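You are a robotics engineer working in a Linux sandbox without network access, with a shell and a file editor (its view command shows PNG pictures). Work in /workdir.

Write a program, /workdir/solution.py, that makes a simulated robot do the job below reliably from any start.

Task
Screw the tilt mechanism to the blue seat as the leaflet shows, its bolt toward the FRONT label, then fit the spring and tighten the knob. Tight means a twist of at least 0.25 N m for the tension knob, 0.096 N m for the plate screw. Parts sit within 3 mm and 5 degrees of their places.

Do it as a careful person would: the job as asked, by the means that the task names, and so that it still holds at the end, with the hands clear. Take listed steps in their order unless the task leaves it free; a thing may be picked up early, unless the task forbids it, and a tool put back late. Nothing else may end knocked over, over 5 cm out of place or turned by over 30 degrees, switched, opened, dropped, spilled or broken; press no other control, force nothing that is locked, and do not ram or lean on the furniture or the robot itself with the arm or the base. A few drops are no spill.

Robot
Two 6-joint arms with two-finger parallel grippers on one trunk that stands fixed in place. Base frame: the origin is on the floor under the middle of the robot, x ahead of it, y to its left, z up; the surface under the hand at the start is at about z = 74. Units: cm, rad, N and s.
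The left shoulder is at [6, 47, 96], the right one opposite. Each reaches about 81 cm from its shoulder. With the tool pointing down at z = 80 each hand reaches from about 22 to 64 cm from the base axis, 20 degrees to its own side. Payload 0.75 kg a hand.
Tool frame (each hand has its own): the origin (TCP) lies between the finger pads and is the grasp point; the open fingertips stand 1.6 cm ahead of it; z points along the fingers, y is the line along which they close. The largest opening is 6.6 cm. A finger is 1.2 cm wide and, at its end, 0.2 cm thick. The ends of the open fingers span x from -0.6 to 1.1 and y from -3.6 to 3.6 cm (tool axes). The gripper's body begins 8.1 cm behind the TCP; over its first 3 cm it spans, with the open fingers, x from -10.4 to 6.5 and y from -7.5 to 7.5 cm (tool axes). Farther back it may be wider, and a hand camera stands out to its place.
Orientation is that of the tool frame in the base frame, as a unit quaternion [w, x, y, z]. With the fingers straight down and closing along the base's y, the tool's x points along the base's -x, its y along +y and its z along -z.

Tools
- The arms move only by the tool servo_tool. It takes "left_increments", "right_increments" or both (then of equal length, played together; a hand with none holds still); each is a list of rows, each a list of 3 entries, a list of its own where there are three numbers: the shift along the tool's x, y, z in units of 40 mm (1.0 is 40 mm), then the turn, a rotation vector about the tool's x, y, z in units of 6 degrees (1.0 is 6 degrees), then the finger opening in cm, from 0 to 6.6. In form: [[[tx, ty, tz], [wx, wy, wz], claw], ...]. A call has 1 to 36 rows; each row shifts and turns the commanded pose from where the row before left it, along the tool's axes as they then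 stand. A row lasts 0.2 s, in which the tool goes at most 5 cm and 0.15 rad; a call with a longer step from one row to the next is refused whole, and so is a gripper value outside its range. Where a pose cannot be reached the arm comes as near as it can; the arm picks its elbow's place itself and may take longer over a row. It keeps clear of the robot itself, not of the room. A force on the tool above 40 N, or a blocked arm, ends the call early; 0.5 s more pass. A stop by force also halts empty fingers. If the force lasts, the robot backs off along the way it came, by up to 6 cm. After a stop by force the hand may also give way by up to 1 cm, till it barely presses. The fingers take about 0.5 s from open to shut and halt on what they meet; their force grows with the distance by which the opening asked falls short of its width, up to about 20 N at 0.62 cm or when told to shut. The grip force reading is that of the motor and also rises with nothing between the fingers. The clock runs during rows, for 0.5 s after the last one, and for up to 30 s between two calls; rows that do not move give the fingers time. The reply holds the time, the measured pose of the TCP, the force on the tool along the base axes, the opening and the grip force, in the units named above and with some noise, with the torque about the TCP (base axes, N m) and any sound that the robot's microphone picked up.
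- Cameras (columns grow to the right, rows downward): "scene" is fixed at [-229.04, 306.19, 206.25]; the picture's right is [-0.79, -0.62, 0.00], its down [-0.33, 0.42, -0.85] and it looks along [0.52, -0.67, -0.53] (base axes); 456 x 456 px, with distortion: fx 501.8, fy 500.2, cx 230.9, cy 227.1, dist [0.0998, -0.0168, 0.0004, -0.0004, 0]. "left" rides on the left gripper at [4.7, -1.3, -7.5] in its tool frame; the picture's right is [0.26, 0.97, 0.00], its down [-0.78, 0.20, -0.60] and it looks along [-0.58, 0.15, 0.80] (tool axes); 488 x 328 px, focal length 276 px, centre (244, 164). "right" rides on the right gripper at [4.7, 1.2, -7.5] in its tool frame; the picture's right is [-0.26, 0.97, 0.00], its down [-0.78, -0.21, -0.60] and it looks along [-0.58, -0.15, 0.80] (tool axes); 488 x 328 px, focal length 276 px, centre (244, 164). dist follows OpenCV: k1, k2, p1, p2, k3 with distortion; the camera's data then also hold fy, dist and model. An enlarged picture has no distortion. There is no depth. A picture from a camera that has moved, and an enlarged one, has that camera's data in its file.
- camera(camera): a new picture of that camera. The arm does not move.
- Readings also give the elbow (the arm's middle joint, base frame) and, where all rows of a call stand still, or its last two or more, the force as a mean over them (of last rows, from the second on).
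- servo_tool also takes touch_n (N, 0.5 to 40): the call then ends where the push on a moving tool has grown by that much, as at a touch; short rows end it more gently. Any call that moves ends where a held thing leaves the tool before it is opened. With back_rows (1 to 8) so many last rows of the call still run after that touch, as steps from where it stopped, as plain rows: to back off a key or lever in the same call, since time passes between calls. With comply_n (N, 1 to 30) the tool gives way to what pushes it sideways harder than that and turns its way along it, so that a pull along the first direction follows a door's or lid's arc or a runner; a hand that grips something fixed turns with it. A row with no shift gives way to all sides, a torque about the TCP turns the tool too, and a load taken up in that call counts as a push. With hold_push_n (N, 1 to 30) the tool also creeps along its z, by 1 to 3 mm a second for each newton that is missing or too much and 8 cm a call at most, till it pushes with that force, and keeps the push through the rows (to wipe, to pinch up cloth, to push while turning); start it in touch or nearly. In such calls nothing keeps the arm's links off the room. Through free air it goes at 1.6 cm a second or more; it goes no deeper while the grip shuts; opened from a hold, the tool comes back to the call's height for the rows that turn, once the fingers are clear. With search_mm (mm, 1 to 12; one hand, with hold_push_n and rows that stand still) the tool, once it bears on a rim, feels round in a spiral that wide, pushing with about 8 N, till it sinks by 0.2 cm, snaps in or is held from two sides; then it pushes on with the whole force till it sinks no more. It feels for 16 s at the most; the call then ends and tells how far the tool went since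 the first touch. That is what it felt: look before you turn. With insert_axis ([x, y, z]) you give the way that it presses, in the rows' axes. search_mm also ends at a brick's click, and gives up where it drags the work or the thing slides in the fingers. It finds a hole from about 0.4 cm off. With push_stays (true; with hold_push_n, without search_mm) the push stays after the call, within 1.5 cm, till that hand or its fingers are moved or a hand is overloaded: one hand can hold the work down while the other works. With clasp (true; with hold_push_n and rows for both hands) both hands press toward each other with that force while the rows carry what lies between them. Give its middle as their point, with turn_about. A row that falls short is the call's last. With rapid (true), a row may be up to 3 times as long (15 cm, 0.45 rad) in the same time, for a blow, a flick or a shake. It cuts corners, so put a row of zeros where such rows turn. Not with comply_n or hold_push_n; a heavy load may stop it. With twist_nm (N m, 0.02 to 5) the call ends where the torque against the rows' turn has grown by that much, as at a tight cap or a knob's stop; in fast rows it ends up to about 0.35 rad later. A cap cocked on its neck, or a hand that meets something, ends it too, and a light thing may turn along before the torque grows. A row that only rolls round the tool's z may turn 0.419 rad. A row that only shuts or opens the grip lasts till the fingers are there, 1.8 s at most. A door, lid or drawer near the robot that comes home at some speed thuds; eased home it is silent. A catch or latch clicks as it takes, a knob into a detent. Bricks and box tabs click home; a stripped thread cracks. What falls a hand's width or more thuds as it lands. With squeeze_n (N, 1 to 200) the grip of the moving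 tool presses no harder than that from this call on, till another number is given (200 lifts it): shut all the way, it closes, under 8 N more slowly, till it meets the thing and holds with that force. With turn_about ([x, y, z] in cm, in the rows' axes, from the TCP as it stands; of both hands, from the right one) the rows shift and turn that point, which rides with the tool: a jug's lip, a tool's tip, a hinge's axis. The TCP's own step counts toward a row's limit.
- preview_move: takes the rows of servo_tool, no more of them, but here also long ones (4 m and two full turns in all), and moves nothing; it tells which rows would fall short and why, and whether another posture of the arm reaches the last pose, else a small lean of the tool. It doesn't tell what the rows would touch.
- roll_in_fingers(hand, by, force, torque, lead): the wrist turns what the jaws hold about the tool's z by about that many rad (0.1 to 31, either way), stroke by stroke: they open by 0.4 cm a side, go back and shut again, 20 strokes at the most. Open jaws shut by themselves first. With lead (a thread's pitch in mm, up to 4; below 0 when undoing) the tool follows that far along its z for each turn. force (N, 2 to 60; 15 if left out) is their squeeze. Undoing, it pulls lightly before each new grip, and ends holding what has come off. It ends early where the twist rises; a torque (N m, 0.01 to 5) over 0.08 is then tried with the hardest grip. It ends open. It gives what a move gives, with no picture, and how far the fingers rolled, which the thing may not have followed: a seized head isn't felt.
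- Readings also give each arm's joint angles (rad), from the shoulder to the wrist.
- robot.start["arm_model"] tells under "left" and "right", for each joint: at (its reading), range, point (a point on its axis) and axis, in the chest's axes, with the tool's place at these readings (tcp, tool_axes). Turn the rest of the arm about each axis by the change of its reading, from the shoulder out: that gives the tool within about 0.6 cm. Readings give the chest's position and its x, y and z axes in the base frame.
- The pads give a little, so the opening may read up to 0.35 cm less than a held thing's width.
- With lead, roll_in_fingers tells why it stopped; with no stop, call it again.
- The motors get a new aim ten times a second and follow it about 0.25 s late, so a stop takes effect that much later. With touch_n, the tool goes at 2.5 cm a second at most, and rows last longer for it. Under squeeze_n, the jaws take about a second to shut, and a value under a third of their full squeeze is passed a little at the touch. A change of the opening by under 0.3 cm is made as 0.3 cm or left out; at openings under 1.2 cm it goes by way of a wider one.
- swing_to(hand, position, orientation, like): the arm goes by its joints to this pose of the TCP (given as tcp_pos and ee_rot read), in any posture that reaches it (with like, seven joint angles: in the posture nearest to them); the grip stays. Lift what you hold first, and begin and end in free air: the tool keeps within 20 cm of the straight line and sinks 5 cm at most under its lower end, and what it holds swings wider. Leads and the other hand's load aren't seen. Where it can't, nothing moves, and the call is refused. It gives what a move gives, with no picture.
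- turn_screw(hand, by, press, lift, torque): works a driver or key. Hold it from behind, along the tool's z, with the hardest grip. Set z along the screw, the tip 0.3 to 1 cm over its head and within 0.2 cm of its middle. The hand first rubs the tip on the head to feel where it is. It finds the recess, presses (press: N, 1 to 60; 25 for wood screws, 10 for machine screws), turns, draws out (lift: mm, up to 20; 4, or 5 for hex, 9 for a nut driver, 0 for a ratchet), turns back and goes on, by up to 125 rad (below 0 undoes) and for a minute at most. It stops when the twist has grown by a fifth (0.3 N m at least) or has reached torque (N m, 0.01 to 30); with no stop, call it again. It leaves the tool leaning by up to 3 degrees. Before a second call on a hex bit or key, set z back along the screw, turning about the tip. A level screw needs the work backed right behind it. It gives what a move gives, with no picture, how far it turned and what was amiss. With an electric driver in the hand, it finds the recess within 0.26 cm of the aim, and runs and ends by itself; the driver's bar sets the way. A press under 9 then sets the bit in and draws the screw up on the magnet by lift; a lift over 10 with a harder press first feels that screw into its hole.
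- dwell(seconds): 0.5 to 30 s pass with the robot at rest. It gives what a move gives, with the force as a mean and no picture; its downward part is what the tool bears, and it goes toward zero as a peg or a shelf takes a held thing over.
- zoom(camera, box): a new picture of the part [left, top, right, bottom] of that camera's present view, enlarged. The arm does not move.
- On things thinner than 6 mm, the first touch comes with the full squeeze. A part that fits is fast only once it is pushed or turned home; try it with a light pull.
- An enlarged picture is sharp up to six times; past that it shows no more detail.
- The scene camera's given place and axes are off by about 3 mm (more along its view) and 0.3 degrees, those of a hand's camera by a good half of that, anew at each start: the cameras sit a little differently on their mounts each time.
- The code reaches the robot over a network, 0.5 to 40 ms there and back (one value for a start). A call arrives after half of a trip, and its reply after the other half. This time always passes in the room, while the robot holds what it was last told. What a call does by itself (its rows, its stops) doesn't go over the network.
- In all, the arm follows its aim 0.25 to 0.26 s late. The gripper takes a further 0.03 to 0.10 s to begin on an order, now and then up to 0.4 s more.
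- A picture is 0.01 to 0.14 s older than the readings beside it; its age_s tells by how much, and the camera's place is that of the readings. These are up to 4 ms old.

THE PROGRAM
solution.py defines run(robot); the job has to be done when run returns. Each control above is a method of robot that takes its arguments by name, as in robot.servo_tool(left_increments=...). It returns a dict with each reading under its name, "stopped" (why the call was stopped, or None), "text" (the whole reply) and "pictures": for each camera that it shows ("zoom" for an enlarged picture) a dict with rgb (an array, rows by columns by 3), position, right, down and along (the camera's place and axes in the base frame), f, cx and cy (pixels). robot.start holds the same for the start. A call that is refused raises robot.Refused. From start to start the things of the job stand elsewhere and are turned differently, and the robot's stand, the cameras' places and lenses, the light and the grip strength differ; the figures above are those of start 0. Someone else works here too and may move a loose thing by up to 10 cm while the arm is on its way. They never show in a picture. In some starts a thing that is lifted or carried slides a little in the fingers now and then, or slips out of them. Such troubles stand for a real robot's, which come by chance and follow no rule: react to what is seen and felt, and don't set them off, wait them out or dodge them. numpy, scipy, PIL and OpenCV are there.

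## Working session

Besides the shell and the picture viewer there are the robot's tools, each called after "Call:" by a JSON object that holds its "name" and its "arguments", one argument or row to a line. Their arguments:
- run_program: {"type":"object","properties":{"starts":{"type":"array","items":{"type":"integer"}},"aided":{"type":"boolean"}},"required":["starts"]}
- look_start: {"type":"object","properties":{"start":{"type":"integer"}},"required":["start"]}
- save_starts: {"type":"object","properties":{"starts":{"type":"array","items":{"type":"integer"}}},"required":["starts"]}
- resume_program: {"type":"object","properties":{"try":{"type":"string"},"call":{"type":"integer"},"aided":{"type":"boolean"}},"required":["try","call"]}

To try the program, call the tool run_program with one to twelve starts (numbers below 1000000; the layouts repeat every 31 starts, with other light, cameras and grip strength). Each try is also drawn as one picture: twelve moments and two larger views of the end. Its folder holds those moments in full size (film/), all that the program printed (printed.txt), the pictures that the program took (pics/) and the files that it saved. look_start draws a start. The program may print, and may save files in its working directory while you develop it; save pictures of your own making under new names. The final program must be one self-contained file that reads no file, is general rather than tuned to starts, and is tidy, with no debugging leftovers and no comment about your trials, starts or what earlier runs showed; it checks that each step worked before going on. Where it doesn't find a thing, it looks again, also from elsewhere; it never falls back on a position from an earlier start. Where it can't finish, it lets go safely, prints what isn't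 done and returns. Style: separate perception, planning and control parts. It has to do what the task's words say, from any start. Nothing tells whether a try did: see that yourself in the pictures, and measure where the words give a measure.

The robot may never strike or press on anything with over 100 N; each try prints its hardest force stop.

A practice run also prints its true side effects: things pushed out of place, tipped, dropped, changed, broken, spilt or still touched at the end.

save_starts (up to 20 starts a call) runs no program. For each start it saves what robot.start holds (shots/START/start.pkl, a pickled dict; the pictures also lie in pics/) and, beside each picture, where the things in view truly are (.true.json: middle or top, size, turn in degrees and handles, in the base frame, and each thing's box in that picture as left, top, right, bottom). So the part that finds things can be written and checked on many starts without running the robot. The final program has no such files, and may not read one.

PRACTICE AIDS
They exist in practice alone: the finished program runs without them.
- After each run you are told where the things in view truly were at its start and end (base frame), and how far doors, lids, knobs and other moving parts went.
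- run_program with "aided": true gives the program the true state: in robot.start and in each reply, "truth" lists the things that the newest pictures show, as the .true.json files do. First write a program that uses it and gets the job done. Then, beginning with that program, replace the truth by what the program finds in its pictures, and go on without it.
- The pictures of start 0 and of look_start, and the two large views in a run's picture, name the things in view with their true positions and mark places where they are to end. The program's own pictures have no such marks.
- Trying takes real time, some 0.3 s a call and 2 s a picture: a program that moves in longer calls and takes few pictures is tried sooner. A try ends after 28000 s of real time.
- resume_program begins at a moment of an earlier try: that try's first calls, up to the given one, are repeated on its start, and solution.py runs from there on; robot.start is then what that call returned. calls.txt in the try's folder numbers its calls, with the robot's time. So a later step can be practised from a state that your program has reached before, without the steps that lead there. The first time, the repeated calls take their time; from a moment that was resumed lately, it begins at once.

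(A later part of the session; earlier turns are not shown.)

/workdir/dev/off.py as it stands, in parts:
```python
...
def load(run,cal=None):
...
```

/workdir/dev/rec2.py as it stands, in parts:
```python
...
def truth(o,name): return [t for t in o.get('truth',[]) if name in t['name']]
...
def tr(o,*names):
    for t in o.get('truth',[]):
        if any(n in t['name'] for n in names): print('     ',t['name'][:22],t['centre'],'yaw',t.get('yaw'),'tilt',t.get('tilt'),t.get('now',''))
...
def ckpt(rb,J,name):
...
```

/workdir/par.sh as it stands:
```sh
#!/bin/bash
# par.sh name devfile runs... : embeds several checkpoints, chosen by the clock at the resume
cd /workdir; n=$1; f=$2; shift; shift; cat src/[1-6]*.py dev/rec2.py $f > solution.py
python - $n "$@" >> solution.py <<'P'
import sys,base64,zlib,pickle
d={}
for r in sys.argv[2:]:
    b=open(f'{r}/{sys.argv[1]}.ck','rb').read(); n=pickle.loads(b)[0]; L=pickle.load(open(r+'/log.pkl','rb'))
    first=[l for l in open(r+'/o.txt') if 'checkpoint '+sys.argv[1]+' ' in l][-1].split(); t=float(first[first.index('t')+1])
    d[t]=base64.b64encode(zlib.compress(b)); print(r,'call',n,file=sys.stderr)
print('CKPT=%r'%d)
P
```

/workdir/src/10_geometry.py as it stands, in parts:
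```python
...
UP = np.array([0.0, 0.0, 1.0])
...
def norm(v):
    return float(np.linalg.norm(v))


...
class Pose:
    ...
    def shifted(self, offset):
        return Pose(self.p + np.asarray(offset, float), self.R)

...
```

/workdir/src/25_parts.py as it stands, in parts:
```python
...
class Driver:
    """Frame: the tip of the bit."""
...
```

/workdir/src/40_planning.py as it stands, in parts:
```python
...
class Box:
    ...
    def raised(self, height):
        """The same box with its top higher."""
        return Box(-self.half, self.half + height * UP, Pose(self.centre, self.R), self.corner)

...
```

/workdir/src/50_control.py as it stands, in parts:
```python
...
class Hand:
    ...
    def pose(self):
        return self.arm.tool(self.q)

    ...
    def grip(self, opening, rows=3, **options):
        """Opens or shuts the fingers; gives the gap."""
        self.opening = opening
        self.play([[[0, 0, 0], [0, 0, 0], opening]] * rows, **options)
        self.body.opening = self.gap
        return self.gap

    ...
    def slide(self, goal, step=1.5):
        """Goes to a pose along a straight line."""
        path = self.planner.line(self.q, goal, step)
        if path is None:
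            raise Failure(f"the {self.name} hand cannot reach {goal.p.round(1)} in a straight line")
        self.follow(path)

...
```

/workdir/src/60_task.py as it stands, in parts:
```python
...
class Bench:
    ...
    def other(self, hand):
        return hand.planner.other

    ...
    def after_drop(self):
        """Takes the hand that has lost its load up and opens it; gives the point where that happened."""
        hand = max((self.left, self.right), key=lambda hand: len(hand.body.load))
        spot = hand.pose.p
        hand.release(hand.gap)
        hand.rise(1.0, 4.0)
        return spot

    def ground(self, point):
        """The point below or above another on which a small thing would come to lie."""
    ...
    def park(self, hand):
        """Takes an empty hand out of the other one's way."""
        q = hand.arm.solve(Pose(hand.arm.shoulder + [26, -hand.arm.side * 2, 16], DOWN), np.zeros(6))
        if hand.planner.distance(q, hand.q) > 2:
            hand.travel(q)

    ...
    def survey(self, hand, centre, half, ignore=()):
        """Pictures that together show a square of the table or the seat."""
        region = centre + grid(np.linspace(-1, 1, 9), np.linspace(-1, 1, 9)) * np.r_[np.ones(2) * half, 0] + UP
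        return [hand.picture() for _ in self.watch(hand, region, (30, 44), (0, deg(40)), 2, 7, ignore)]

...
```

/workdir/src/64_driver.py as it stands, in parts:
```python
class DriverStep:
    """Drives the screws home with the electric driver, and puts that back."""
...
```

View /workdir/runs/088_start105/film.png

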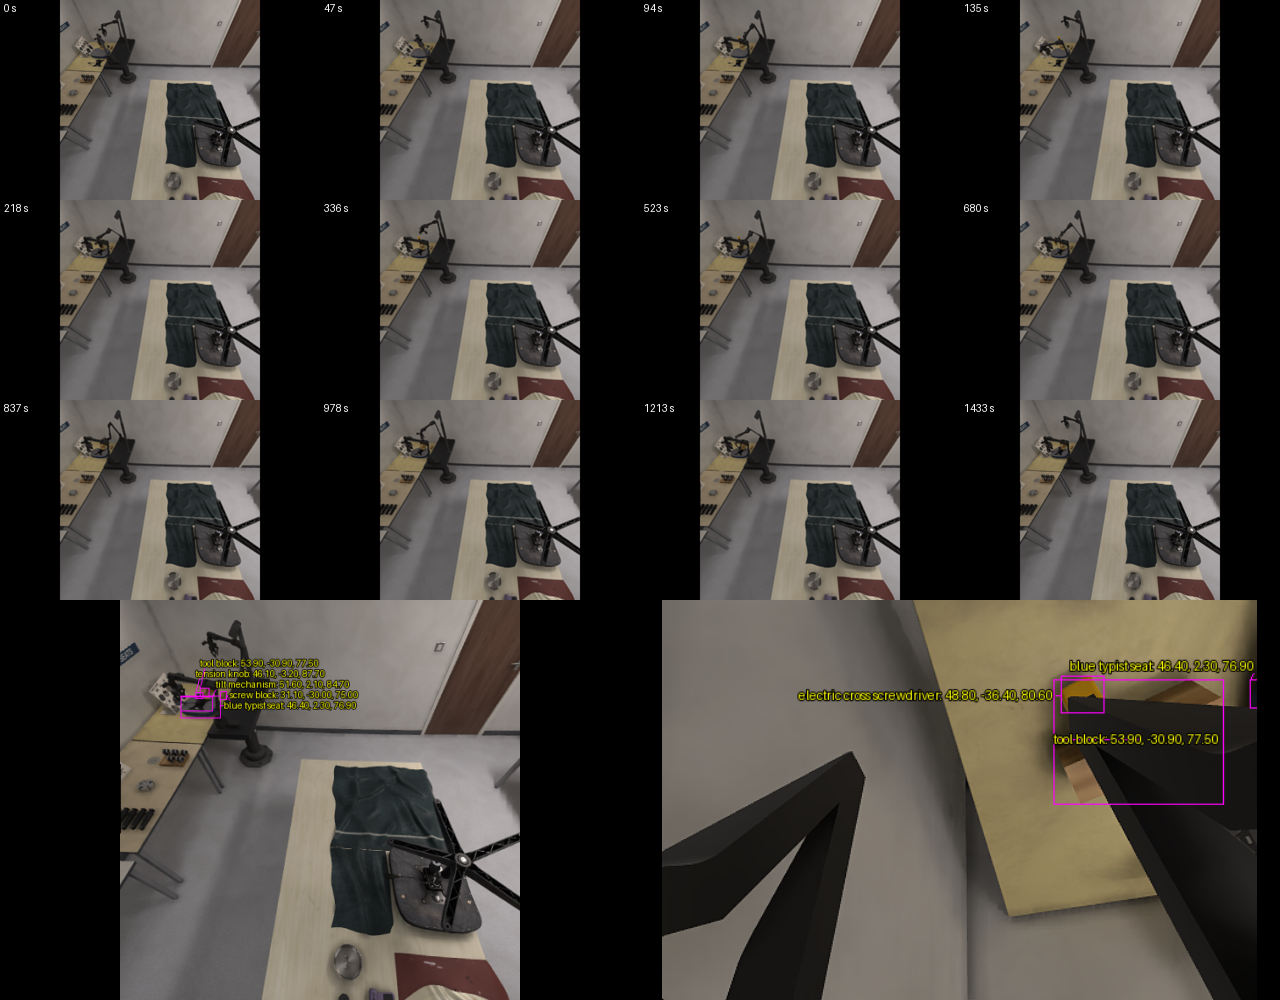

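```bash
cd /workdir && cat > t79.py <<'E'
import pickle,glob
for run in sorted(glob.glob('runs/0*')):
    try: L=pickle.load(open(run+'/log.pkl','rb'))
    except Exception: continue
    ev=[];drv=0
    for i,(n,kw,o) in enumerate(L):
        if o.get('stopped') and 'left the tool' in o['stopped']:
            j=i-1
            while 'left_finger_gap' not in L[j][2]: j-=1
            ev.append((i,round(o['t']),L[j][2]['left_finger_gap'],L[j][2]['right_finger_gap']))
        if abs(o.get('right_finger_gap',0)-4.16)<0.1 or abs(o.get('left_finger_gap',0)-4.16)<0.1: drv+=1
    if ev or drv>50: print(run[5:],'t0',round(L[0][2]['t']),'end',len(L),'drvcalls',drv,ev)
E
timeout 570 python t79.py
```

```text
012_start4 t0 0 end 33 drvcalls 0 [(9, 12, 5.57, 6.6)]
013_start4 t0 0 end 61 drvcalls 0 [(10, 15, 5.57, 6.6), (24, 30, 5.57, 6.6), (42, 51, 0.17, 6.6)]
021_start8 t0 107 end 119 drvcalls 119 []
023_start8 t0 107 end 147 drvcalls 147 []
024_start8 t0 107 end 115 drvcalls 115 []
025_start8 t0 124 end 120 drvcalls 120 []
026_start8 t0 124 end 276 drvcalls 276 []
027_start8 t0 124 end 98 drvcalls 98 []
028_start8 t0 124 end 255 drvcalls 255 []
029_start8 t0 124 end 121 drvcalls 108 []
035_start8 t0 97 end 81 drvcalls 0 [(6, 101, 6.59, 1.1)]
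039_start8 t0 210 end 87 drvcalls 77 []
041_start8 t0 213 end 63 drvcalls 53 []
055_start8 t0 127 end 38 drvcalls 0 [(37, 174, 5.59, 6.59)]
062_start4 t0 189 end 137 drvcalls 0 [(136, 319, 6.58, 0.96)]
063_start4 t0 123 end 652 drvcalls 0 [(35, 168, 5.57, 6.6)]
068_start0 t0 604 end 108 drvcalls 81 []
070_start0 t0 604 end 249 drvcalls 206 []
077_start2 t0 0 end 996 drvcalls 240 [(995, 979, 6.55, 2.87)]
077_start20 t0 0 end 618 drvcalls 120 []
079_start19 t0 0 end 1403 drvcalls 237 []
079_start32 t0 0 end 910 drvcalls 84 []
079_start34 t0 0 end 954 drvcalls 0 [(953, 997, 6.6, 0.99)]
079_start42 t0 0 end 859 drvcalls 189 []
079_start51 t0 0 end 406 drvcalls 0 [(405, 447, 6.58, 0.98)]
079_start53 t0 0 end 733 drvcalls 154 []
081_start53 t0 220 end 237 drvcalls 0 [(236, 458, 6.59, 2.83)]
087_start53 t0 546 end 327 drvcalls 0 [(309, 920, 6.55, 5.26)]
088_start100 t0 0 end 860 drvcalls 260 []
088_start102 t0 0 end 1087 drvcalls 200 []
088_start103 t0 0 end 977 drvcalls 201 []
088_start105 t0 0 end 1061 drvcalls 230 []
088_start106 t0 0 end 1104 drvcalls 186 []
088_start107 t0 0 end 949 drvcalls 184 []
088_start108 t0 0 end 962 drvcalls 206 []
```

```bash
cd /workdir && cat src/20_vision.py
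```

```text
# ======================================================================================
# Perception
# ======================================================================================

FOCAL = 275.5
SIZE = np.array([488.0, 328.0])


class View:
    """A picture of a hand's camera. Its place follows the arm's calibration."""

    FINGER = np.array([(x, y, z) for xs, ys, z in (((-0.6, 0.6), (-0.05, 0.3), 1.7), ((-2.0, 2.4), (-0.05, 2.0), -2.8),
                                                   ((-2.8, 3.3), (-0.05, 2.6), -4.6), ((-2.8, 3.3), (-0.05, 2.6), -6.2))
                       for x in xs for y in ys])
    FINGER_FACES = ConvexHull(FINGER).equations

    def __init__(self, arm, q, gap, picture=None, spheres=None):
        """spheres are the centres and radii that cover the other arm."""
        self.arm = arm
        self.q = q
        self.gap = gap
        self.spheres = spheres
        self.f, self.centre = FOCAL, SIZE / 2
        self._clear = None
        if picture is not None:
            self.rgb = picture["rgb"].astype(np.float32)
            self.f, self.centre = picture["f"], np.array([picture["cx"], picture["cy"]])

    @property
    def pose(self):
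        return self.arm.camera(self.q)

    def project(self, points):
        local = self.pose.inverse()(points)
        return local[..., :2] / np.maximum(local[..., 2:], 0.1) * self.f + self.centre

    def rays(self, pixels):
        flat = (np.asarray(pixels, float) - self.centre) / self.f
        return np.concatenate([flat, np.ones_like(flat[..., :1])], axis=-1) @ self.pose.R.T

    def on_level(self, pixels, z):
        """Where the pixels' rays meet a level plane."""
        rays, eye = self.rays(pixels), self.pose.p
        return eye + rays * (z - eye[2]) / rays[..., 2:]

    def shows(self, points, border=1.0, slack=0.1):
        """Which points lie in the picture and not behind a finger or the other arm."""
        pixels = self.project(points)
        seen = ((pixels > border) & (pixels < SIZE - border)).all(-1)
        eye = self.arm.mount.p
        sight = self.arm.tool(self.q).inverse()(points) - eye
        for side in (np.array([1, 1, 1]), np.array([1, -1, 1])):
            outside = self.FINGER_FACES[:, :3] @ (eye * side - [0, self.gap / 2, 0]) + self.FINGER_FACES[:, 3] - slack
            rate = (sight * side) @ self.FINGER_FACES[:, :3].T + 1e-9
            crossing = -outside / rate
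            seen &= np.where(rate < 0, crossing, 0).max(-1) > np.where(rate > 0, crossing, 1).min(-1).clip(max=1)
        if self.spheres is not None:
            sight, centres = points - self.pose.p, self.spheres[0] - self.pose.p
            along, length = sight @ centres.T, (sight ** 2).sum(-1, keepdims=True)
            share = np.clip(along / length, 0, 1)
            seen &= ((centres ** 2).sum(1) - 2 * share * along + share ** 2 * length > self.spheres[1] ** 2).all(-1)
        return seen

    def clear(self):
        """A coarse picture of where distant things would show."""
        if self._clear is None:
            pixels = np.dstack(np.meshgrid(np.arange(2, SIZE[0], 4), np.arange(2, SIZE[1], 4)))
            self._clear = self.shows(self.pose.p + 60 * self.rays(pixels), 0, 0.3).astype(np.uint8)
        return self._clear

    def sample(self, points):
        """The colours at a grid of points in space."""
        pixels = (self.project(points) - 0.5).astype(np.float32)
        return cv2.remap(self.rgb, pixels[..., 0], pixels[..., 1], cv2.INTER_CUBIC, borderMode=cv2.BORDER_REPLICATE)

    def grain(self, point):
        """The size of a pixel at a point."""
        return norm(point - self.pose.p) / self.f


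def brightness(rgb):
    return np.log(np.maximum(rgb.mean(-1), 0) + 25)


def faint(rgb):
    """Brightness, for edges of little contrast."""
    return 2.5 * brightness(rgb)


def warmth(rgb):
    """High for yellow, orange and wood; near zero for grey, black and steel."""
    return 4 * (rgb[..., 0] - rgb[..., 2]) / (np.maximum(rgb.sum(-1), 0) + 90)


def redness(rgb):
    """High for wood; near zero for the table, grey and steel."""
    return 12 * (rgb[..., 0] - rgb[..., 1]) / (np.maximum(rgb.sum(-1), 0) + 90)


def yellowness(rgb):
    """High for the electric driver's body in any light; low for the table, wood and the rest."""
    return 3 * (rgb[..., :2].min(-1) - rgb[..., 2]) / (np.maximum(rgb.sum(-1), 0) + 25)


def glitter(rgb):
    """Near 1 where the brightness changes from pixel to pixel, as on a thread or a coil; near 0 on smooth ground."""
    image = cv2.GaussianBlur(rgb.mean(-1), (0, 0), 0.7)
    rough = cv2.GaussianBlur((image - cv2.GaussianBlur(image, (0, 0), 1.5)) ** 2, (0, 0), 1.2) ** 2
    return rough / (rough + 60 * np.percentile(rough[::3, ::3], 35) + 0.3)


class Outline:
    """Points along an edge, with the directions that lead from its higher shade to its lower one.

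    A wall of some depth may hang from the edge, facing outward (depth > 0) or inward (depth < 0).
    Where that wall shows, the edge to be seen is its foot. A glossy edge may be brighter on either side.
    """

    def __init__(self, points, outward, shade=brightness, depth=0.0, glossy=False, along=None):
        """along is the direction of an edge that is not level."""
        self.points = np.array(points, float)
        self.outward = np.array(outward, float)
        self.along = np.cross(self.outward, UP) if along is None else np.array(along, float)
        self.shade = shade
        self.depth = depth
        self.glossy = glossy

    def part(self, which):
        return Outline(self.points[which], self.outward[which], self.shade, self.depth, self.glossy)

    @classmethod
    def circle(cls, centre, radius, sign=1, count=48, **options):
        """A level circle; with sign 1 the shade is higher inside."""
        angles = np.arange(count) * 2 * math.pi / count
        spokes = np.c_[np.cos(angles), np.sin(angles), np.zeros(count)]
        return cls(centre + radius * spokes, sign * spokes, **options)

    @classmethod
    def polygon(cls, corners, z, sign=1, spacing=0.3, **options):
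        """A level polygon with its corners counter-clockwise."""
        points, outward = [], []
        for a, b in zip(corners, np.roll(corners, -1, axis=0)):
            count, along = max(1, round(norm(b - a) / spacing)), unit(b - a)
            points += [[*(a + (b - a) * (i + 0.5) / count), z] for i in range(count)]
            outward += [[sign * along[1], -sign * along[0], 0.0]] * count
        return cls(points, outward, **options)

    @classmethod
    def rectangle(cls, low, high, z, **options):
        return cls.polygon(np.array([low, (high[0], low[1]), high, (low[0], high[1])], float), z, **options)

    @classmethod
    def flank(cls, a, b, radius, eye, toward, spacing=0.15, **options):
        """One side of a round bar from a to b, as it shows from an eye: the side that faces toward a direction."""
        along = unit(np.subtract(b, a))
        sight = np.cross(along, np.cross(a - eye, along))
        side, sine = unit(np.cross(along, sight)), radius / norm(sight)
        outward = side * math.copysign(math.sqrt(1 - sine ** 2), side @ toward) - unit(sight) * sine
        points = np.linspace(a, b, round(norm(np.subtract(b, a)) / spacing)) + radius * outward
        return cls(points, [outward] * len(points), along=along, **options)

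    def at(self, pose, eye):
        """The edge as it shows from a point when its thing is at a pose."""
        points, outward = pose(self.points), self.outward @ pose.R.T
        wall = self.depth * ((eye - points) * outward).sum(1) > 0
        return Outline(points - np.outer(wall * abs(self.depth), pose.R[:, 2]), outward, self.shade, along=self.along @ pose.R.T)

    def trace(self, view, reach):
        """For each point: how far outward the edge really lies, how clear it is (0 to 1), and if it is in view."""
        across = np.linalg.norm(view.project(self.points + 0.01 * self.outward) - view.project(self.points), axis=1)
        step = np.maximum(0.005 / np.maximum(across, 1e-6), reach / 30)
        marks = np.arange(-36, 37)
        offsets = step[:, None] * marks
        strip = self.shade(view.sample(self.points[:, None] + offsets[..., None] * self.outward[:, None]))
        fall = -cv2.sepFilter2D(strip, -1, np.float32([-1, -3, -4, -3, 0, 3, 4, 3, 1]) / 11, np.float32([1]))
        best = np.where(np.abs(offsets) <= np.maximum(reach, step[:, None]), fall, -9)[:, 1:-1].argmax(1) + 1
        before, peak, after = (fall[np.arange(len(best)), best + k] for k in (-1, 0, 1))
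        fraction = np.clip((before - after) / np.minimum(2 * (before - 2 * peak + after), -1e-6), -1, 1)
        found = (marks[best] + fraction) * step
        shown = view.shows(self.points + found[:, None] * self.outward, 3, 0.25)
        real = (peak >= before) & (peak >= after) & shown
        return found, real * np.clip(peak / 0.15 - 0.2, 0, 1), shown


def robust_solve(A, b, weights, scale, prior):
    """Least squares that lets go of residuals well beyond scale. Gives the solution and each row's last weight."""
    x = np.zeros(A.shape[1])
    for spread in scale * np.array([30, 10, 5, 3, 2, 1.5, 1, 1, 1]):
        w = weights / (1 + ((A @ x - b) / spread) ** 2) ** 2
        x = np.linalg.solve(A.T @ (A * w[:, None]) + np.diag((scale / np.asarray(prior)) ** 2), A.T @ (w * b))
    return x, w


def fit_outlines(views, outlines, pose, reach, free="xy", needed=0.6, frame=None):
    """Moves a pose until its outlines lie on the edges in the views.

    free names what may change: shifts (x, y, z) and turns (a, b, t) along the axes of a frame. Gives the pose and the
    share of the points in view that fit; if less than the needed part of them is in view, the rest count as misfits.
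    """
    frame = frame or Pose(pose.p)
    prior = [(3.0 if name in "xyz" else 0.5) if name in free else 1e-7 for name in "xyzabt"] + [0.03] * len(outlines)
    scale = max(0.02, 0.6 * min(view.grain(pose.p) for view in views))
    for share in (1.0, 0.5, 0.25):
        rows, misses, weights, in_view = [], [], [], 0
        for view, (k, outline) in itertools.product(views, enumerate(outlines)):
            placed = outline.at(pose, view.pose.p)
            found, clear, shown = placed.trace(view, max(reach * share, 2.5 * scale))
            sight = placed.points - view.pose.p
            normal = np.cross(placed.along, sight)
            normal *= (np.sign((normal * placed.outward).sum(1)) / np.linalg.norm(normal, axis=1))[:, None]
            slant = (normal * placed.outward).sum(1)
            growth = np.zeros((len(found), len(outlines)))
            growth[:, k] = 1
            rows.append(np.c_[normal @ frame.R, np.cross(placed.points - frame.p, normal) @ frame.R, growth])
            misses.append(found * slant)
            weights.append(clear)
            in_view += shown.sum()
        change, weights = robust_solve(np.vstack(rows), np.concatenate(misses), np.concatenate(weights), scale, prior)
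        pose = pose.turned_about(frame.p, exp_rot(frame.R @ change[3:6])).shifted(frame.R @ change[:3])
    return pose, weights.sum() / max(in_view, needed * len(weights) / len(views))


class Plan:
    """A view, or an image made from it, redrawn as seen from straight above, on the level of a centre point."""

    def __init__(self, view, centre, half, step, image=None):
        cells = math.ceil(half / step)
        size, camera = (2 * cells + 1,) * 2, view.pose
        corner = centre - [cells * step, cells * step, 0]
        local = camera.R.T @ np.c_[[step, 0, 0], [0, step, 0], corner - camera.p]
        image, spacing = view.rgb if image is None else image, step / view.grain(centre)
        if spacing > 1.3:
            image = cv2.GaussianBlur(image, (0, 0), 0.4 * spacing)

        def redrawn(source, shrink, **options):
            f, (cx, cy) = view.f / shrink, view.centre / shrink - 0.5
            return cv2.warpPerspective(source, np.array([[f, 0, cx], [0, f, cy], [0, 0, 1]]) @ local, size, **options)

        self.image = redrawn(image, 1, flags=cv2.INTER_CUBIC | cv2.WARP_INVERSE_MAP, borderMode=cv2.BORDER_REPLICATE)
        ahead = local[2, 0] * np.arange(size[0]) + local[2, 1] * np.arange(size[0])[:, None] + local[2, 2] > 1
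        self.seen = ahead & (redrawn(view.clear(), 4, flags=cv2.INTER_NEAREST | cv2.WARP_INVERSE_MAP) > 0)
        self.blur = max(1.0, 0.8 * view.grain(centre) / step)

    def slopes(self, shade):
        """The direction of the shade's fall; of unit length where there is a clear edge."""
        image = cv2.GaussianBlur(shade(self.image), (0, 0), self.blur)
        gx, gy = (cv2.Sobel(image, -1, *order) * self.blur / 8 for order in ((1, 0), (0, 1)))
        size = np.sqrt(gx ** 2 + gy ** 2 + 0.035 ** 2)
        return -gx / size * self.seen, -gy / size * self.seen


def facing(x, y, glossy):
    """A direction; for glossy edges with its angle doubled, so that opposite directions agree."""
    return (x * x - y * y, 2 * x * y) if glossy else (x, y)


def peaks(scores, yaws, centre, step, count, apart):
    """The highest scores of a plan, some cells apart, each with its pose."""
    found = []
    for _ in range(count):
        row, column = np.unravel_index(scores.argmax(), scores.shape)
        offset = (np.array([column, row]) - len(scores) // 2) * step
        found.append((float(scores[row, column]), Pose(centre + np.r_[offset, 0], rot_z(yaws[row, column]))))
        cv2.circle(scores, (int(column), int(row)), apart, -1.0, -1)
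    return found


def search(views, outlines, centre, half, step, yaws=(0.0,), count=1, needed=0.6):
    """The places within half of a centre where level outlines match the views best: (score, pose) pairs."""
    rim = math.ceil(max(np.linalg.norm(o.points[:, :2], axis=1).max() for o in outlines) / step) + 1
    outlines = outlines + [Outline(o.points - abs(o.depth) * UP, o.outward, o.shade) for o in outlines if abs(o.depth) > 1]
    layers = []
    for z, shade, glossy in dict.fromkeys((o.points[0, 2], o.shade, o.glossy) for o in outlines):
        plans = [Plan(view, centre + z * UP, half + rim * step, step) for view in views]
        own = [o for o in outlines if (o.points[0, 2], o.shade, o.glossy) == (z, shade, glossy)]
        maps = [[*facing(*plan.slopes(shade), glossy), plan.seen] for plan in plans]
        layers.append((np.vstack([o.points for o in own]), np.vstack([o.outward for o in own]), glossy,
                       np.sum(maps, axis=0, dtype=np.float32)))
    enough = 1.15 * needed * sum(len(o.points) for o in outlines) * min(len(views), 1.5)
    best = turn = None
    for yaw in yaws:
        sums = 0
        for points, outward, glossy, maps in layers:
            cells = np.round(points @ rot_z(yaw).T / step).astype(int) + rim
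            kernels = np.zeros((3, 2 * rim + 1, 2 * rim + 1), np.float32)
            for kernel, values in zip(kernels, [*facing(*(outward @ rot_z(yaw).T).T[:2], glossy), 1.0]):
                np.add.at(kernel, (cells[:, 1], cells[:, 0]), values)
            sums = sums + np.array([cv2.filter2D(image, -1, kernel)[rim:-rim, rim:-rim]
                                    for image, kernel in zip(maps, kernels)])
        score = (sums[0] + sums[1]) / np.maximum(sums[2], enough)
        turn = np.full(score.shape, yaw) if best is None else np.where(score > best, yaw, turn)
        best = score if best is None else np.maximum(best, score)
    return peaks(best, turn, centre, step, count, rim)


def resting(profile, tilt):
    """The pose of a round thing, given by rings (z, radius), that rests at a tilt with its middle over the origin."""
    z, radius = np.transpose(profile)
    lowest = (z * math.cos(tilt) - radius * math.sin(tilt)).min()
    return Pose([-math.sin(tilt) * (z.min() + z.max()) / 2, 0, -lowest], rot_y(tilt))


def silhouette(rings, pose, eye, step, rim):
    """The cells of a plan round the origin that a round thing, given by rings (z, radius), hides from an eye."""
    mask = np.zeros((2 * rim + 1,) * 2, np.uint8)
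    points = np.array([pose(Outline.circle([0, 0, z], radius, count=24).points) for z, radius in rings])
    sights = points - eye
    cells = np.round(16 * ((points[..., :2] - points[..., 2:] * sights[..., :2] / sights[..., 2:]) / step + rim))
    for pair in zip(cells, cells[1:]):
        cv2.fillConvexPoly(mask, cv2.convexHull(np.vstack(pair).astype(np.int32)), 1, shift=4)
    return mask


def correlate(image, kernel):
    rim = len(kernel) // 2
    return cv2.filter2D(np.float32(image), -1, np.float32(kernel))[rim:-rim, rim:-rim]


class Patch:
    """The look of a round thing within which a shade is high."""

    SURE = 0.47

    def __init__(self, profile, shade):
        self.profile = profile
        self.shade = shade

    def maps(self, view, centre, half, step):
        plan = Plan(view, centre, half, step, self.shade(view.rgb))
        return np.where(plan.seen, plan.image, 0.3)

    def scores(self, image, pose, eye, step, rim):
        z, radius = np.transpose(self.profile)
        longer = [(z.min() - 0.4 * np.ptp(z), radius.min()), (z.max() + 0.4 * np.ptp(z), radius.min())]
        inside, line = (silhouette(rings, pose, eye, step, rim) for rings in (self.profile, longer))
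        around = cv2.dilate(inside, cv2.getStructuringElement(cv2.MORPH_ELLIPSE, (2 * round(0.55 * radius.max() / step) + 1,) * 2))
        within, beside, beyond = (correlate(image, mask / max(mask.sum(), 8)) for mask in (inside, around - inside, line > around))
        return within - np.maximum(beside, 0.7 * beyond)


class Contour:
    """The look of a dark round thing with a disc on each end: (z, radius, 1 if lighter or -1 if darker)."""

    SURE = 0.4

    def __init__(self, profile, discs):
        self.profile = profile
        self.discs = discs

    @staticmethod
    def maps(view, centre, half, step):
        plan = Plan(view, centre, half, step)
        slopes = plan.slopes(brightness)
        return [*slopes, *facing(*slopes, True), plan.seen]

    def scores(self, maps, pose, eye, step, rim):
        image = -np.float32(silhouette(self.profile, pose, eye, step, rim))
        for z, radius, shade in self.discs:
            if (pose.inverse()(eye)[2] - z) * (1 if z > 0 else -1) > 0:
                image += shade * np.float32(silhouette([(z, radius)] * 2, pose, eye, step, rim))
        x, y = (-cv2.Sobel(cv2.GaussianBlur(image, (0, 0), 0.6), -1, *order) for order in ((1, 0), (0, 1)))
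        size = np.hypot(x, y) + 1e-6
        kernels = [0.4 * x, 0.4 * y, *(0.6 * part / size for part in facing(x, y, True)), size]
        *parts, shown = (correlate(one, kernel) for one, kernel in zip(maps, kernels))
        return sum(parts) / np.maximum(shown, 0.8 * size.sum())


def search_shape(views, look, tilt, centre, half, step, yaws, count=1):
    """The places round a point of the ground where a thing of some look seems to rest at a tilt: (score, pose) pairs."""
    rest, (z, radius) = resting(look.profile, tilt), np.transpose(look.profile)
    lift = rest([0, 0, np.average(z, weights=radius ** 2)])[2] * UP
    rim = math.ceil((0.75 * np.ptp(z) + 1.6 * radius.max()) / step)
    maps = [look.maps(view, centre + lift, half + rim * step, step) for view in views]
    best = turn = None
    for yaw in yaws:
        score = np.mean([look.scores(own, Pose(-lift, rot_z(yaw)) @ rest, view.pose.p - centre - lift, step, rim)
                         for view, own in zip(views, maps)], axis=0)
        turn = np.full(score.shape, yaw) if best is None else np.where(score > best, yaw, turn)
        best = score if best is None else np.maximum(best, score)
    return [(score, pose @ rest) for score, pose in peaks(best, turn, centre, step, count, round(0.7 * np.ptp(z) / step))]
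```

```bash
cd /workdir && cat > t80.py <<'E'
import pickle,glob,numpy as np,collections
stops=collections.Counter()
for run in sorted(glob.glob('runs/0*')):
    try: L=pickle.load(open(run+'/log.pkl','rb'))
    except Exception: continue
    last={};ev=[];gripped=-99
    for i,(n,kw,o) in enumerate(L):
        if o.get('stopped') and run>'runs/075': stops[o['stopped'][:60]]+=1
        for t in o.get('truth',[]):
            k=t['name']
            if 'plate screw' in k or 'way bar' in k or 'shaft' in k or 'centre' not in t: continue
            c=np.array(t['centre'])
            if k in last and np.linalg.norm((c-last[k][0])[:2])>1.5 and abs(c[2]-last[k][0][2])<0.15 and k not in [e[0] for e in ev] and (c[2]<79 or 'driver' in k and abs(c[2]-89.9)<0.1 or 'cross screwdriver'==k): ev.append((k,last[k][1],i,(c-last[k][0]).round(1).tolist()))
            last[k]=c,i
    if ev: print(run[5:],ev)
for k,v in stops.most_common(20): print(v,k)
E
timeout 570 python t80.py | cut -c1-260
```

```text
005_start0 [('grey castor', 16, 16, [-8.2, 0.0, 0.0])]
006_start4 [('cross screwdriver', 115, 116, [-2.1, -2.8, 0.0]), ('electric cross screwdriver', 115, 116, [-1.8, -3.3, 0.0]), ('tool block', 115, 116, [-1.9, -2.9, 0.0])]
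009_start4 [('grey castor', 13, 13, [-8.2, 0.0, 0.0])]
013_start4 [('tilt mechanism', 32, 33, [0.8, 2.0, 0.0])]
047_start1 [('grey castor', 91, 91, [8.2, 0.0, 0.0])]
047_start3 [('grey castor', 177, 177, [-8.1, 0.0, 0.0])]
047_start8 [('grey castor', 96, 96, [8.2, 0.0, 0.0])]
049_start1 [('grey castor', 104, 112, [16.4, 0.0, 0.0])]
049_start4 [('grey castor', 108, 108, [-8.2, 0.0, 0.0])]
049_start8 [('grey castor', 109, 109, [8.2, 0.0, 0.0])]
050_start2 [('tilt mechanism', 28, 29, [-13.2, 2.2, 0.0])]
051_start8 [('grey castor', 5, 5, [8.2, 0.0, 0.0]), ('tilt mechanism', 33, 34, [-1.6, 0.6, 0.0])]
052_start8 [('grey castor', 5, 5, [8.2, 0.0, 0.0]), ('tilt mechanism', 33, 34, [-1.5, 0.6, 0.0])]
053_start1 [('grey castor', 6, 14, [16.4, 0.0, 0.0]), ('tilt mechanism', 28, 29, [-8.4, 0.9, 0.0])]
054_start4 [('grey castor', 4, 4, [-8.2, 0.0, 0.0])]
055_start8 [('grey castor', 5, 5, [8.2, 0.0, 0.0]), ('tilt mechanism', 35, 36, [-1.5, 0.6, 0.0])]
077_start1 [('grey castor', 104, 112, [16.4, 0.0, 0.0]), ('tilt mechanism', 130, 131, [-8.3, 0.9, 0.0])]
077_start11 [('grey castor', 56, 112, [-16.4, 0.0, 0.0])]
077_start2 [('tilt mechanism', 135, 136, [-10.0, 1.7, 0.0])]
077_start20 [('grey castor', 110, 110, [-8.2, 0.0, 0.0]), ('tilt mechanism', 122, 123, [2.0, 4.3, 0.0])]
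077_start22 [('grey castor', 110, 110, [-8.2, 0.0, 0.0]), ('tilt mechanism', 134, 135, [-3.7, 0.9, 0.0])]
077_start3 [('grey castor', 108, 108, [8.1, 0.0, 0.0]), ('tilt mechanism', 129, 130, [-14.5, 2.1, 0.0])]
079_start19 [('grey castor', 121, 128, [-8.1, 0.0, 0.0]), ('tilt mechanism', 139, 140, [-18.3, 2.5, 0.0])]
079_start32 [('grey castor', 103, 103, [-8.1, 0.0, 0.0]), ('tilt mechanism', 196, 197, [-8.3, 1.0, 0.0])]
079_start34 [('grey castor', 116, 116, [8.2, 0.0, 0.0]), ('tilt mechanism', 139, 140, [-14.2, 2.1, 0.0])]
079_start42 [('grey castor', 56, 112, [-16.3, 0.0, 0.0]), ('tilt mechanism', 131, 132, [5.9, 5.9, 0.0])]
079_start51 [('grey castor', 108, 108, [8.2, 0.0, 0.0]), ('tilt mechanism', 142, 143, [-3.5, 1.1, 0.0])]
079_start53 [('grey castor', 113, 113, [-8.2, 0.0, 0.0]), ('tilt mechanism', 140, 141, [-3.7, 1.0, 0.0])]
087_start53 [('cross screwdriver', 303, 304, [1.4, -0.9, 0.0])]
088_start100 [('grey castor', 103, 103, [8.2, 0.0, 0.0]), ('tilt mechanism', 125, 126, [-1.6, 0.1, 0.0])]
088_start102 [('grey castor', 121, 121, [-8.1, 0.0, 0.0]), ('tension knob', 862, 863, [-3.5, -3.8, 0.0])]
088_start103 [('grey castor', 111, 111, [-8.2, 0.0, 0.0]), ('tilt mechanism', 130, 131, [-13.2, 2.6, 0.0])]
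088_start105 [('grey castor', 111, 111, [8.2, 0.0, 0.0]), ('tension spring', 777, 778, [-5.4, 4.9, 0.0])]
088_start106 [('grey castor', 113, 113, [8.2, 0.0, 0.0]), ('tilt mechanism', 128, 129, [-8.8, 1.7, 0.0])]
088_start107 [('tilt mechanism', 131, 132, [-5.2, 0.8, 0.0])]
088_start108 [('grey castor', 120, 120, [8.1, 0.0, 0.0])]
088_start109 [('grey castor', 107, 107, [-8.2, 0.0, 0.0])]
16 stopped (left hand): the force on the tool passed its limit 
4 stopped in row 9 (right hand): the torque grew by the amount
3 stopped (right hand): the held thing left the tool; the comm
3 stopped in row 4 (right hand): the torque grew by the amount
2 stopped in row 8 (right hand): the torque grew by the amount
2 stopped in row 6 (right hand): the torque grew by the amount
2 stopped in row 10 (right hand): the torque grew by the amoun
2 stopped in row 7 (right hand): the torque grew by the amount
2 stopped in row 5 (right hand): the torque grew by the amount
2 stopped in row 12 (right hand): the torque grew by the amoun
1 stopped (right hand): the arm was blocked; the commanded pos
1 stopped in row 5 (right hand): the held thing left the tool;
1 stopped in row 8 (right hand): the held thing left the tool;
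1 stopped in row 13 (right hand): the torque grew by the amoun
1 stopped in row 18 (right hand): the torque grew by the amoun
1 stopped in row 24 (right hand): the torque grew by the amoun
1 stopped in row 19 (right hand): the torque grew by the amoun
```

```bash
cd /workdir && cat dev/e44.py - > dev/e48.py <<'E'
def body(rb,J):
    global SLIP,RNG
    RNG=np.random.default_rng(int(rb.start['t']*10)); n=[int(RNG.integers(0,6))]
    def SLIP(h):
        n[0]-=1; return n[0]==-1
    D=DriverStep(J)
    try: D.run()
    except Dropped:
        h=D.hand; spot=J.after_drop(); h.grip(6.6); h.slide(h.pose.shifted(-4*h.pose.R[:,2]+3*UP))
        J.obstacles[Driver.NAME]=[J.obstacles[k][0].raised(9) for k in('table','seat')]
        J.park(J.other(h))
        vs=J.survey(h,J.ground(spot),20,[Driver.NAME])
        print(spot)
        for n_,kw,o in rb.log[-30:]:
            if n_=='camera': tr(o,'electric','way bar'); 
        tr(rb.log[-1][2],'screw','mech')
        import builtins
        for t in truth(rb.log[-1][2],'electric')+truth(rb.log[-1][2],'way bar'): builtins.print(spot.round(),t)
        ckpt(rb,J,'fell')
E
./par.sh screws dev/e48.py runs/088_start100 runs/088_start102 runs/088_start103 runs/088_start105 runs/088_start106 runs/088_start107 runs/088_start108
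```

```text
runs/088_start100 call 440
runs/088_start102 call 552
runs/088_start103 call 479
runs/088_start105 call 497
runs/088_start106 call 617
runs/088_start107 call 429
runs/088_start108 call 455
```

Call:
{"name": "resume_program", "arguments": {
  "try": "runs/088_start100",
  "call": 440,
  "aided": true
}}

```text
start 100: the program ran to its end; ended at 580 s after 53 calls; force stops 0; side effects: none; picture: runs/089_start100/film.png
truly, at the start (base frame, cm): blue typist seat middle [50.7, 5.0, 76.9], turned -94.0 degrees; tilt mechanism middle [47.8, 43.4, 78.9], turned -103.0 degrees; tension spring middle [47.3, -17.9, 76.0], turned 22.0 degrees; tension knob middle [43.3, -29.0, 76.4], turned -97.0 degrees; plate screw middle [33.3, -18.6, 76.2], turned -107.0 degrees; plate screw middle [32.3, -21.9, 76.2], turned -107.0 degrees; plate screw middle [31.3, -25.3, 76.2], turned -107.0 degrees; electric cross screwdriver middle [57.8, -32.0, 89.9], turned -103.0 degrees; screw block middle [31.8, -23.6, 75.0], turned -107.0 degrees; cross screwdriver middle [59.8, -23.9, 84.1], turned -103.0 degrees; way bar (green end pushed in: it drives in; red: o middle [57.4, -31.9, 84.8], slid to 0.5 (shut -0.5, open 0.5); electric cross screwdriver shaft middle [57.9, -32.0, 79.5], turned to 0.0 degrees (shut 0.0, open 360.0); tool block middle [58.9, -27.9, 77.5], turned -103.0 degrees
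truly, at the end (base frame, cm): blue typist seat middle [50.6, 5.0, 76.9], turned -94.0 degrees; tilt mechanism middle [55.9, 4.7, 84.7], turned -94.0 degrees; tension spring middle [47.3, -17.9, 76.0], turned 22.0 degrees; tension knob middle [43.3, -29.0, 76.4], turned -97.0 degrees; plate screw middle [42.5, -5.0, 80.1], turned -104.0 degrees; plate screw middle [57.4, -5.9, 80.1], turned 122.0 degrees; plate screw middle [43.8, 16.0, 80.1], turned -93.0 degrees; electric cross screwdriver middle [58.2, -31.9, 89.9], turned -101.0 degrees; way bar (green end pushed in: it drives in; red: o middle [57.6, -31.9, 84.9], slid to 0.5 (shut -0.5, open 0.5); cross screwdriver middle [59.8, -23.9, 84.1], turned -103.0 degrees; tool block middle [58.9, -27.9, 77.5], turned -103.0 degrees; screw block middle [31.5, -24.1, 75.0], turned -107.0 degrees
truly, parts that move: way bar (green end pushed in: it drives in; red: o slides from -5 (shut) to 5 (open) mm: 5 at the start, 5 to 5 on the way, 5 at the end; electric cross screwdriver shaft turns from 0 (shut) to 360 (open) degrees: 0 at the start, 0 to 0 on the way, 0 at the end
[ 59. -31. 104.] {'name': 'electric cross screwdriver', 'centre': [58.2, -31.9, 89.9], 'size': [4.2, 4.2, 13.4], 'yaw': -101.0, 'tilt': 1, 'foot_top_z': [83.1, 96.7]}
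[ 59. -31. 104.] {'name': 'way bar (green end pushed in: it drives in; red: o', 'centre': [57.6, -31.9, 84.9], 'moves': 'slides', 'axis': [-0.98, 0.19, 0.02], 'now': 0.5, 'shut_open': [-0.5, 0.5]}
```

Call:
{"name": "resume_program", "arguments": {
  "try": "runs/088_start103",
  "call": 479,
  "aided": true
}}

```text
start 103: the program ran to its end; ended at 746 s after 193 calls; force stops 0; side effects: none; picture: runs/090_start103/film.png
truly, at the start (base frame, cm): blue typist seat middle [52.8, 0.0, 76.9], turned -90.0 degrees; tilt mechanism middle [58.6, 37.8, 78.9], turned -89.0 degrees; tension spring middle [48.1, -24.0, 76.0], turned -89.0 degrees; tension knob middle [46.4, -35.4, 76.4], turned -99.0 degrees; plate screw middle [37.4, -22.9, 76.2], turned -103.0 degrees; electric cross screwdriver middle [57.8, -36.0, 89.9], turned -125.0 degrees; way bar (green end pushed in: it drives in; red: o middle [57.4, -35.8, 84.8], slid to 0.5 (shut -0.5, open 0.5); screw block middle [36.2, -28.0, 75.0], turned -103.0 degrees; cross screwdriver middle [62.6, -29.2, 84.1], turned -125.0 degrees; electric cross screwdriver shaft middle [57.8, -36.1, 79.5], turned to 0.0 degrees (shut 0.0, open 360.0); tool block middle [60.3, -32.6, 77.5], turned -125.0 degrees
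truly, at the end (base frame, cm): blue typist seat middle [52.7, 0.0, 76.9], turned -90.0 degrees; tilt mechanism middle [58.0, 0.0, 84.7], turned -90.0 degrees; tension spring middle [48.1, -24.0, 76.0], turned -89.0 degrees; tension knob middle [46.4, -35.4, 76.4], turned -99.0 degrees; plate screw middle [45.3, 10.5, 79.5], turned 59.0 degrees; plate screw middle [45.2, -10.5, 79.5], turned -171.0 degrees; plate screw middle [60.3, 10.4, 80.1], turned 36.0 degrees; electric cross screwdriver middle [62.9, 35.5, 76.1], turned -121.0 degrees; way bar (green end pushed in: it drives in; red: o middle [63.7, 40.5, 76.1], slid to 0.5 (shut -0.5, open 0.5); electric cross screwdriver shaft middle [65.5, 45.6, 76.1], turned to -6820.4 degrees (shut 0.0, open 360.0); screw block middle [36.2, -28.1, 75.0], turned -103.0 degrees
truly, parts that move: way bar (green end pushed in: it drives in; red: o slides from -5 (shut) to 5 (open) mm: 5 at the start, 5 to 5 on the way, 5 at the end; electric cross screwdriver shaft turns from 0 (shut) to 360 (open) degrees: 0 at the start, -6820.4 to 0.1 on the way, -6820.4 at the end
[ 54.  10. 104.] {'name': 'electric cross screwdriver', 'centre': [62.9, 35.5, 76.1], 'size': [4.2, 4.2, 13.4], 'yaw': -121.0, 'tilt': 90, 'foot_top_z': [74.0, 78.2]}
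[ 54.  10. 104.] {'name': 'electric cross screwdriver shaft', 'centre': [65.5, 45.6, 76.1], 'moves': 'turns', 'axis': [-0.24, -0.97, 0.0], 'pivot': [66.6, 50.4, 76.1], 'now': -6820.4, 'shut_open': [0.0, 360.0]}
[ 54.  10. 104.] {'name': 'way bar (green end pushed in: it drives in; red: o', 'centre': [63.7, 40.5, 76.1], 'moves': 'slides', 'axis': [-0.97, 0.24, 0.0], 'now': 0.5, 'shut_open': [-0.5, 0.5]}
```

Call:
{"name": "resume_program", "arguments": {
  "try": "runs/088_start105",
  "call": 497,
  "aided": true
}}

```text
start 105: the program ran to its end; ended at 785 s after 215 calls; force stops 0; side effects: none; picture: runs/091_start105/film.png
truly, at the start (base frame, cm): blue typist seat middle [46.4, 2.3, 76.9], turned -92.0 degrees; tilt mechanism middle [45.5, 37.2, 78.9], turned -86.0 degrees; tension spring middle [38.7, -21.8, 76.0], turned -93.0 degrees; tension knob middle [39.8, -32.4, 76.4], turned -102.0 degrees; electric cross screwdriver middle [56.1, -34.7, 89.9], turned -72.0 degrees; cross screwdriver middle [53.5, -26.7, 84.1], turned -72.0 degrees; way bar (green end pushed in: it drives in; red: o middle [55.6, -34.8, 84.8], slid to 0.5 (shut -0.5, open 0.5); screw block middle [31.3, -29.7, 75.0], turned -83.0 degrees; electric cross screwdriver shaft middle [56.1, -34.6, 79.5], turned to 0.0 degrees (shut 0.0, open 360.0); tool block middle [54.8, -30.6, 77.5], turned -72.0 degrees
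truly, at the end (base frame, cm): blue typist seat middle [46.4, 2.3, 76.9], turned -93.0 degrees; tilt mechanism middle [51.7, 2.1, 84.7], turned -92.0 degrees; tension spring middle [38.7, -21.8, 76.0], turned -93.0 degrees; tension knob middle [39.8, -32.4, 76.4], turned -102.0 degrees; plate screw middle [39.4, 13.1, 79.5], turned -2.0 degrees; plate screw middle [54.4, 12.4, 80.1], turned -41.0 degrees; electric cross screwdriver shaft middle [44.8, 8.6, 82.4], turned to -11466.2 degrees (shut 0.0, open 360.0); way bar (green end pushed in: it drives in; red: o middle [50.1, 8.7, 82.8], slid to -0.5 (shut -0.5, open 0.5); cross screwdriver middle [53.5, -26.7, 84.1], turned -72.0 degrees; electric cross screwdriver middle [55.2, 8.8, 82.1], turned 91.0 degrees; screw block middle [31.1, -30.0, 75.0], turned -84.0 degrees
truly, parts that move: way bar (green end pushed in: it drives in; red: o slides from -5 (shut) to 5 (open) mm: 5 at the start, -5 to 5 on the way, -5 at the end; electric cross screwdriver shaft turns from 0 (shut) to 360 (open) degrees: 0 at the start, -11466.2 to 0.3 on the way, -11466.2 at the end
[ 45.  12. 104.] {'name': 'electric cross screwdriver shaft', 'centre': [44.8, 8.6, 82.4], 'moves': 'turns', 'axis': [1.0, 0.02, -0.03], 'pivot': [39.9, 8.5, 82.6], 'now': -11466.2, 'shut_open': [0.0, 360.0]}
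[ 45.  12. 104.] {'name': 'electric cross screwdriver', 'centre': [55.2, 8.8, 82.1], 'size': [4.2, 4.2, 13.4], 'yaw': 91.0, 'tilt': 92, 'foot_top_z': [79.8, 84.4]}
[ 45.  12. 104.] {'name': 'way bar (green end pushed in: it drives in; red: o', 'centre': [50.1, 8.7, 82.8], 'moves': 'slides', 'axis': [-0.03, 0.02, -1.0], 'now': -0.5, 'shut_open': [-0.5, 0.5]}
```

Call:
{"name": "resume_program", "arguments": {
  "try": "runs/088_start107",
  "call": 429,
  "aided": true
}}

```text
start 107: the program ran to its end; ended at 702 s after 178 calls; force stops 0; side effects: none; picture: runs/092_start107/film.png
truly, at the start (base frame, cm): blue typist seat middle [52.8, 2.0, 76.9], turned -89.0 degrees; tilt mechanism middle [50.5, 40.3, 78.9], turned -94.0 degrees; tension spring middle [40.7, -20.5, 76.0], turned 111.0 degrees; tension knob middle [45.9, -32.6, 76.4], turned -81.0 degrees; plate screw middle [34.1, -27.5, 76.2], turned -91.0 degrees; plate screw middle [34.0, -31.0, 76.2], turned -91.0 degrees; electric cross screwdriver middle [59.2, -32.2, 89.9], turned -89.0 degrees; screw block middle [34.1, -25.8, 75.0], turned -91.0 degrees; way bar (green end pushed in: it drives in; red: o middle [58.7, -32.2, 84.8], slid to 0.5 (shut -0.5, open 0.5); cross screwdriver middle [59.2, -23.9, 84.1], turned -89.0 degrees; tool block middle [59.3, -28.0, 77.5], turned -89.0 degrees
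truly, at the end (base frame, cm): blue typist seat middle [52.7, 2.0, 76.9], turned -89.0 degrees; tilt mechanism middle [58.0, 2.1, 84.7], turned -89.0 degrees; tension spring middle [40.7, -20.5, 76.0], turned 111.0 degrees; tension knob middle [45.9, -32.6, 76.4], turned -81.0 degrees; plate screw middle [45.1, 12.4, 79.5], turned -53.0 degrees; electric cross screwdriver shaft middle [54.1, 7.6, 84.1], turned to -6843.4 degrees (shut 0.0, open 360.0); way bar (green end pushed in: it drives in; red: o middle [58.9, 10.0, 83.9], slid to 0.5 (shut -0.5, open 0.5); electric cross screwdriver middle [63.2, 12.3, 82.8], turned -64.0 degrees; screw block middle [34.0, -26.0, 75.0], turned -92.0 degrees; cross screwdriver middle [59.2, -23.9, 84.1], turned -89.0 degrees
truly, parts that move: way bar (green end pushed in: it drives in; red: o slides from -5 (shut) to 5 (open) mm: 5 at the start, 5 to 5 on the way, 5 at the end; electric cross screwdriver shaft turns from 0 (shut) to 360 (open) degrees: -0 at the start, -6843.4 to -0 on the way, -6843.4 at the end
[ 50.  11. 104.] {'name': 'electric cross screwdriver shaft', 'centre': [54.1, 7.6, 84.1], 'moves': 'turns', 'axis': [0.88, 0.45, -0.12], 'pivot': [49.7, 5.4, 84.6], 'now': -6843.4, 'shut_open': [0.0, 360.0]}
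[ 50.  11. 104.] {'name': 'electric cross screwdriver', 'centre': [63.2, 12.3, 82.8], 'size': [4.2, 4.2, 13.4], 'yaw': -64.0, 'tilt': 97, 'foot_top_z': [79.7, 85.9]}
[ 50.  11. 104.] {'name': 'way bar (green end pushed in: it drives in; red: o', 'centre': [58.9, 10.0, 83.9], 'moves': 'slides', 'axis': [0.15, -0.03, 0.99], 'now': 0.5, 'shut_open': [-0.5, 0.5]}
```

Call:
{"name": "resume_program", "arguments": {
  "try": "runs/088_start108",
  "call": 455,
  "aided": true
}}

```text
start 108: the program ran to its end; ended at 579 s after 54 calls; force stops 0; side effects: none; picture: runs/093_start108/film.png
truly, at the start (base frame, cm): blue typist seat middle [48.4, 3.4, 76.9], turned -94.0 degrees; tilt mechanism middle [43.2, 41.1, 78.9], turned -79.0 degrees; tension spring middle [38.9, -25.4, 76.0], turned 91.0 degrees; tension knob middle [42.7, -35.9, 76.4], turned -84.0 degrees; plate screw middle [33.4, -23.8, 76.2], turned -93.0 degrees; plate screw middle [33.3, -27.3, 76.2], turned -93.0 degrees; plate screw middle [33.1, -30.8, 76.2], turned -93.0 degrees; plate screw middle [32.9, -34.3, 76.2], turned -93.0 degrees; screw block middle [33.2, -29.0, 75.0], turned -93.0 degrees; electric cross screwdriver middle [56.0, -34.9, 89.9], turned -100.0 degrees; way bar (green end pushed in: it drives in; red: o middle [55.5, -34.8, 84.8], slid to 0.5 (shut -0.5, open 0.5); cross screwdriver middle [57.6, -26.7, 84.1], turned -100.0 degrees; tool block middle [56.8, -30.7, 77.5], turned -100.0 degrees
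truly, at the end (base frame, cm): blue typist seat middle [48.4, 3.4, 76.9], turned -94.0 degrees; tilt mechanism middle [53.7, 3.0, 84.7], turned -94.0 degrees; tension knob middle [42.7, -35.9, 76.4], turned -84.0 degrees; plate screw middle [40.2, -6.5, 80.1], turned -90.0 degrees; plate screw middle [55.2, -7.6, 80.1], turned 109.0 degrees; plate screw middle [56.7, 13.4, 80.1], turned -26.0 degrees; electric cross screwdriver shaft middle [47.3, -12.2, 82.1], turned to -0.4 degrees (shut 0.0, open 360.0); way bar (green end pushed in: it drives in; red: o middle [42.2, -10.8, 82.0], slid to 0.5 (shut -0.5, open 0.5); electric cross screwdriver middle [37.6, -8.6, 82.1], turned -110.0 degrees; cross screwdriver middle [57.5, -26.7, 84.1], turned -100.0 degrees; leaflet middle [81.2, 1.0, 87.3], turned -90.0 degrees; tool block middle [56.8, -30.7, 77.5], turned -100.0 degrees
truly, parts that move: way bar (green end pushed in: it drives in; red: o slides from -5 (shut) to 5 (open) mm: 5 at the start, 5 to 5 on the way, 5 at the end; electric cross screwdriver shaft turns from 0 (shut) to 360 (open) degrees: -0.4 at the start, -0.4 to -0.4 on the way, -0.4 at the end
[ 43.  -7. 100.] {'name': 'electric cross screwdriver shaft', 'centre': [47.3, -12.2, 82.1], 'moves': 'turns', 'axis': [-0.94, 0.34, 0.0], 'pivot': [52.0, -13.8, 82.1], 'now': -0.4, 'shut_open': [0.0, 360.0]}
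[ 43.  -7. 100.] {'name': 'electric cross screwdriver', 'centre': [37.6, -8.6, 82.1], 'size': [4.2, 4.2, 13.4], 'yaw': -110.0, 'tilt': 90, 'foot_top_z': [79.8, 84.4]}
[ 43.  -7. 100.] {'name': 'way bar (green end pushed in: it drives in; red: o', 'centre': [42.2, -10.8, 82.0], 'moves': 'slides', 'axis': [-0.34, -0.93, -0.12], 'now': 0.5, 'shut_open': [-0.5, 0.5]}
```

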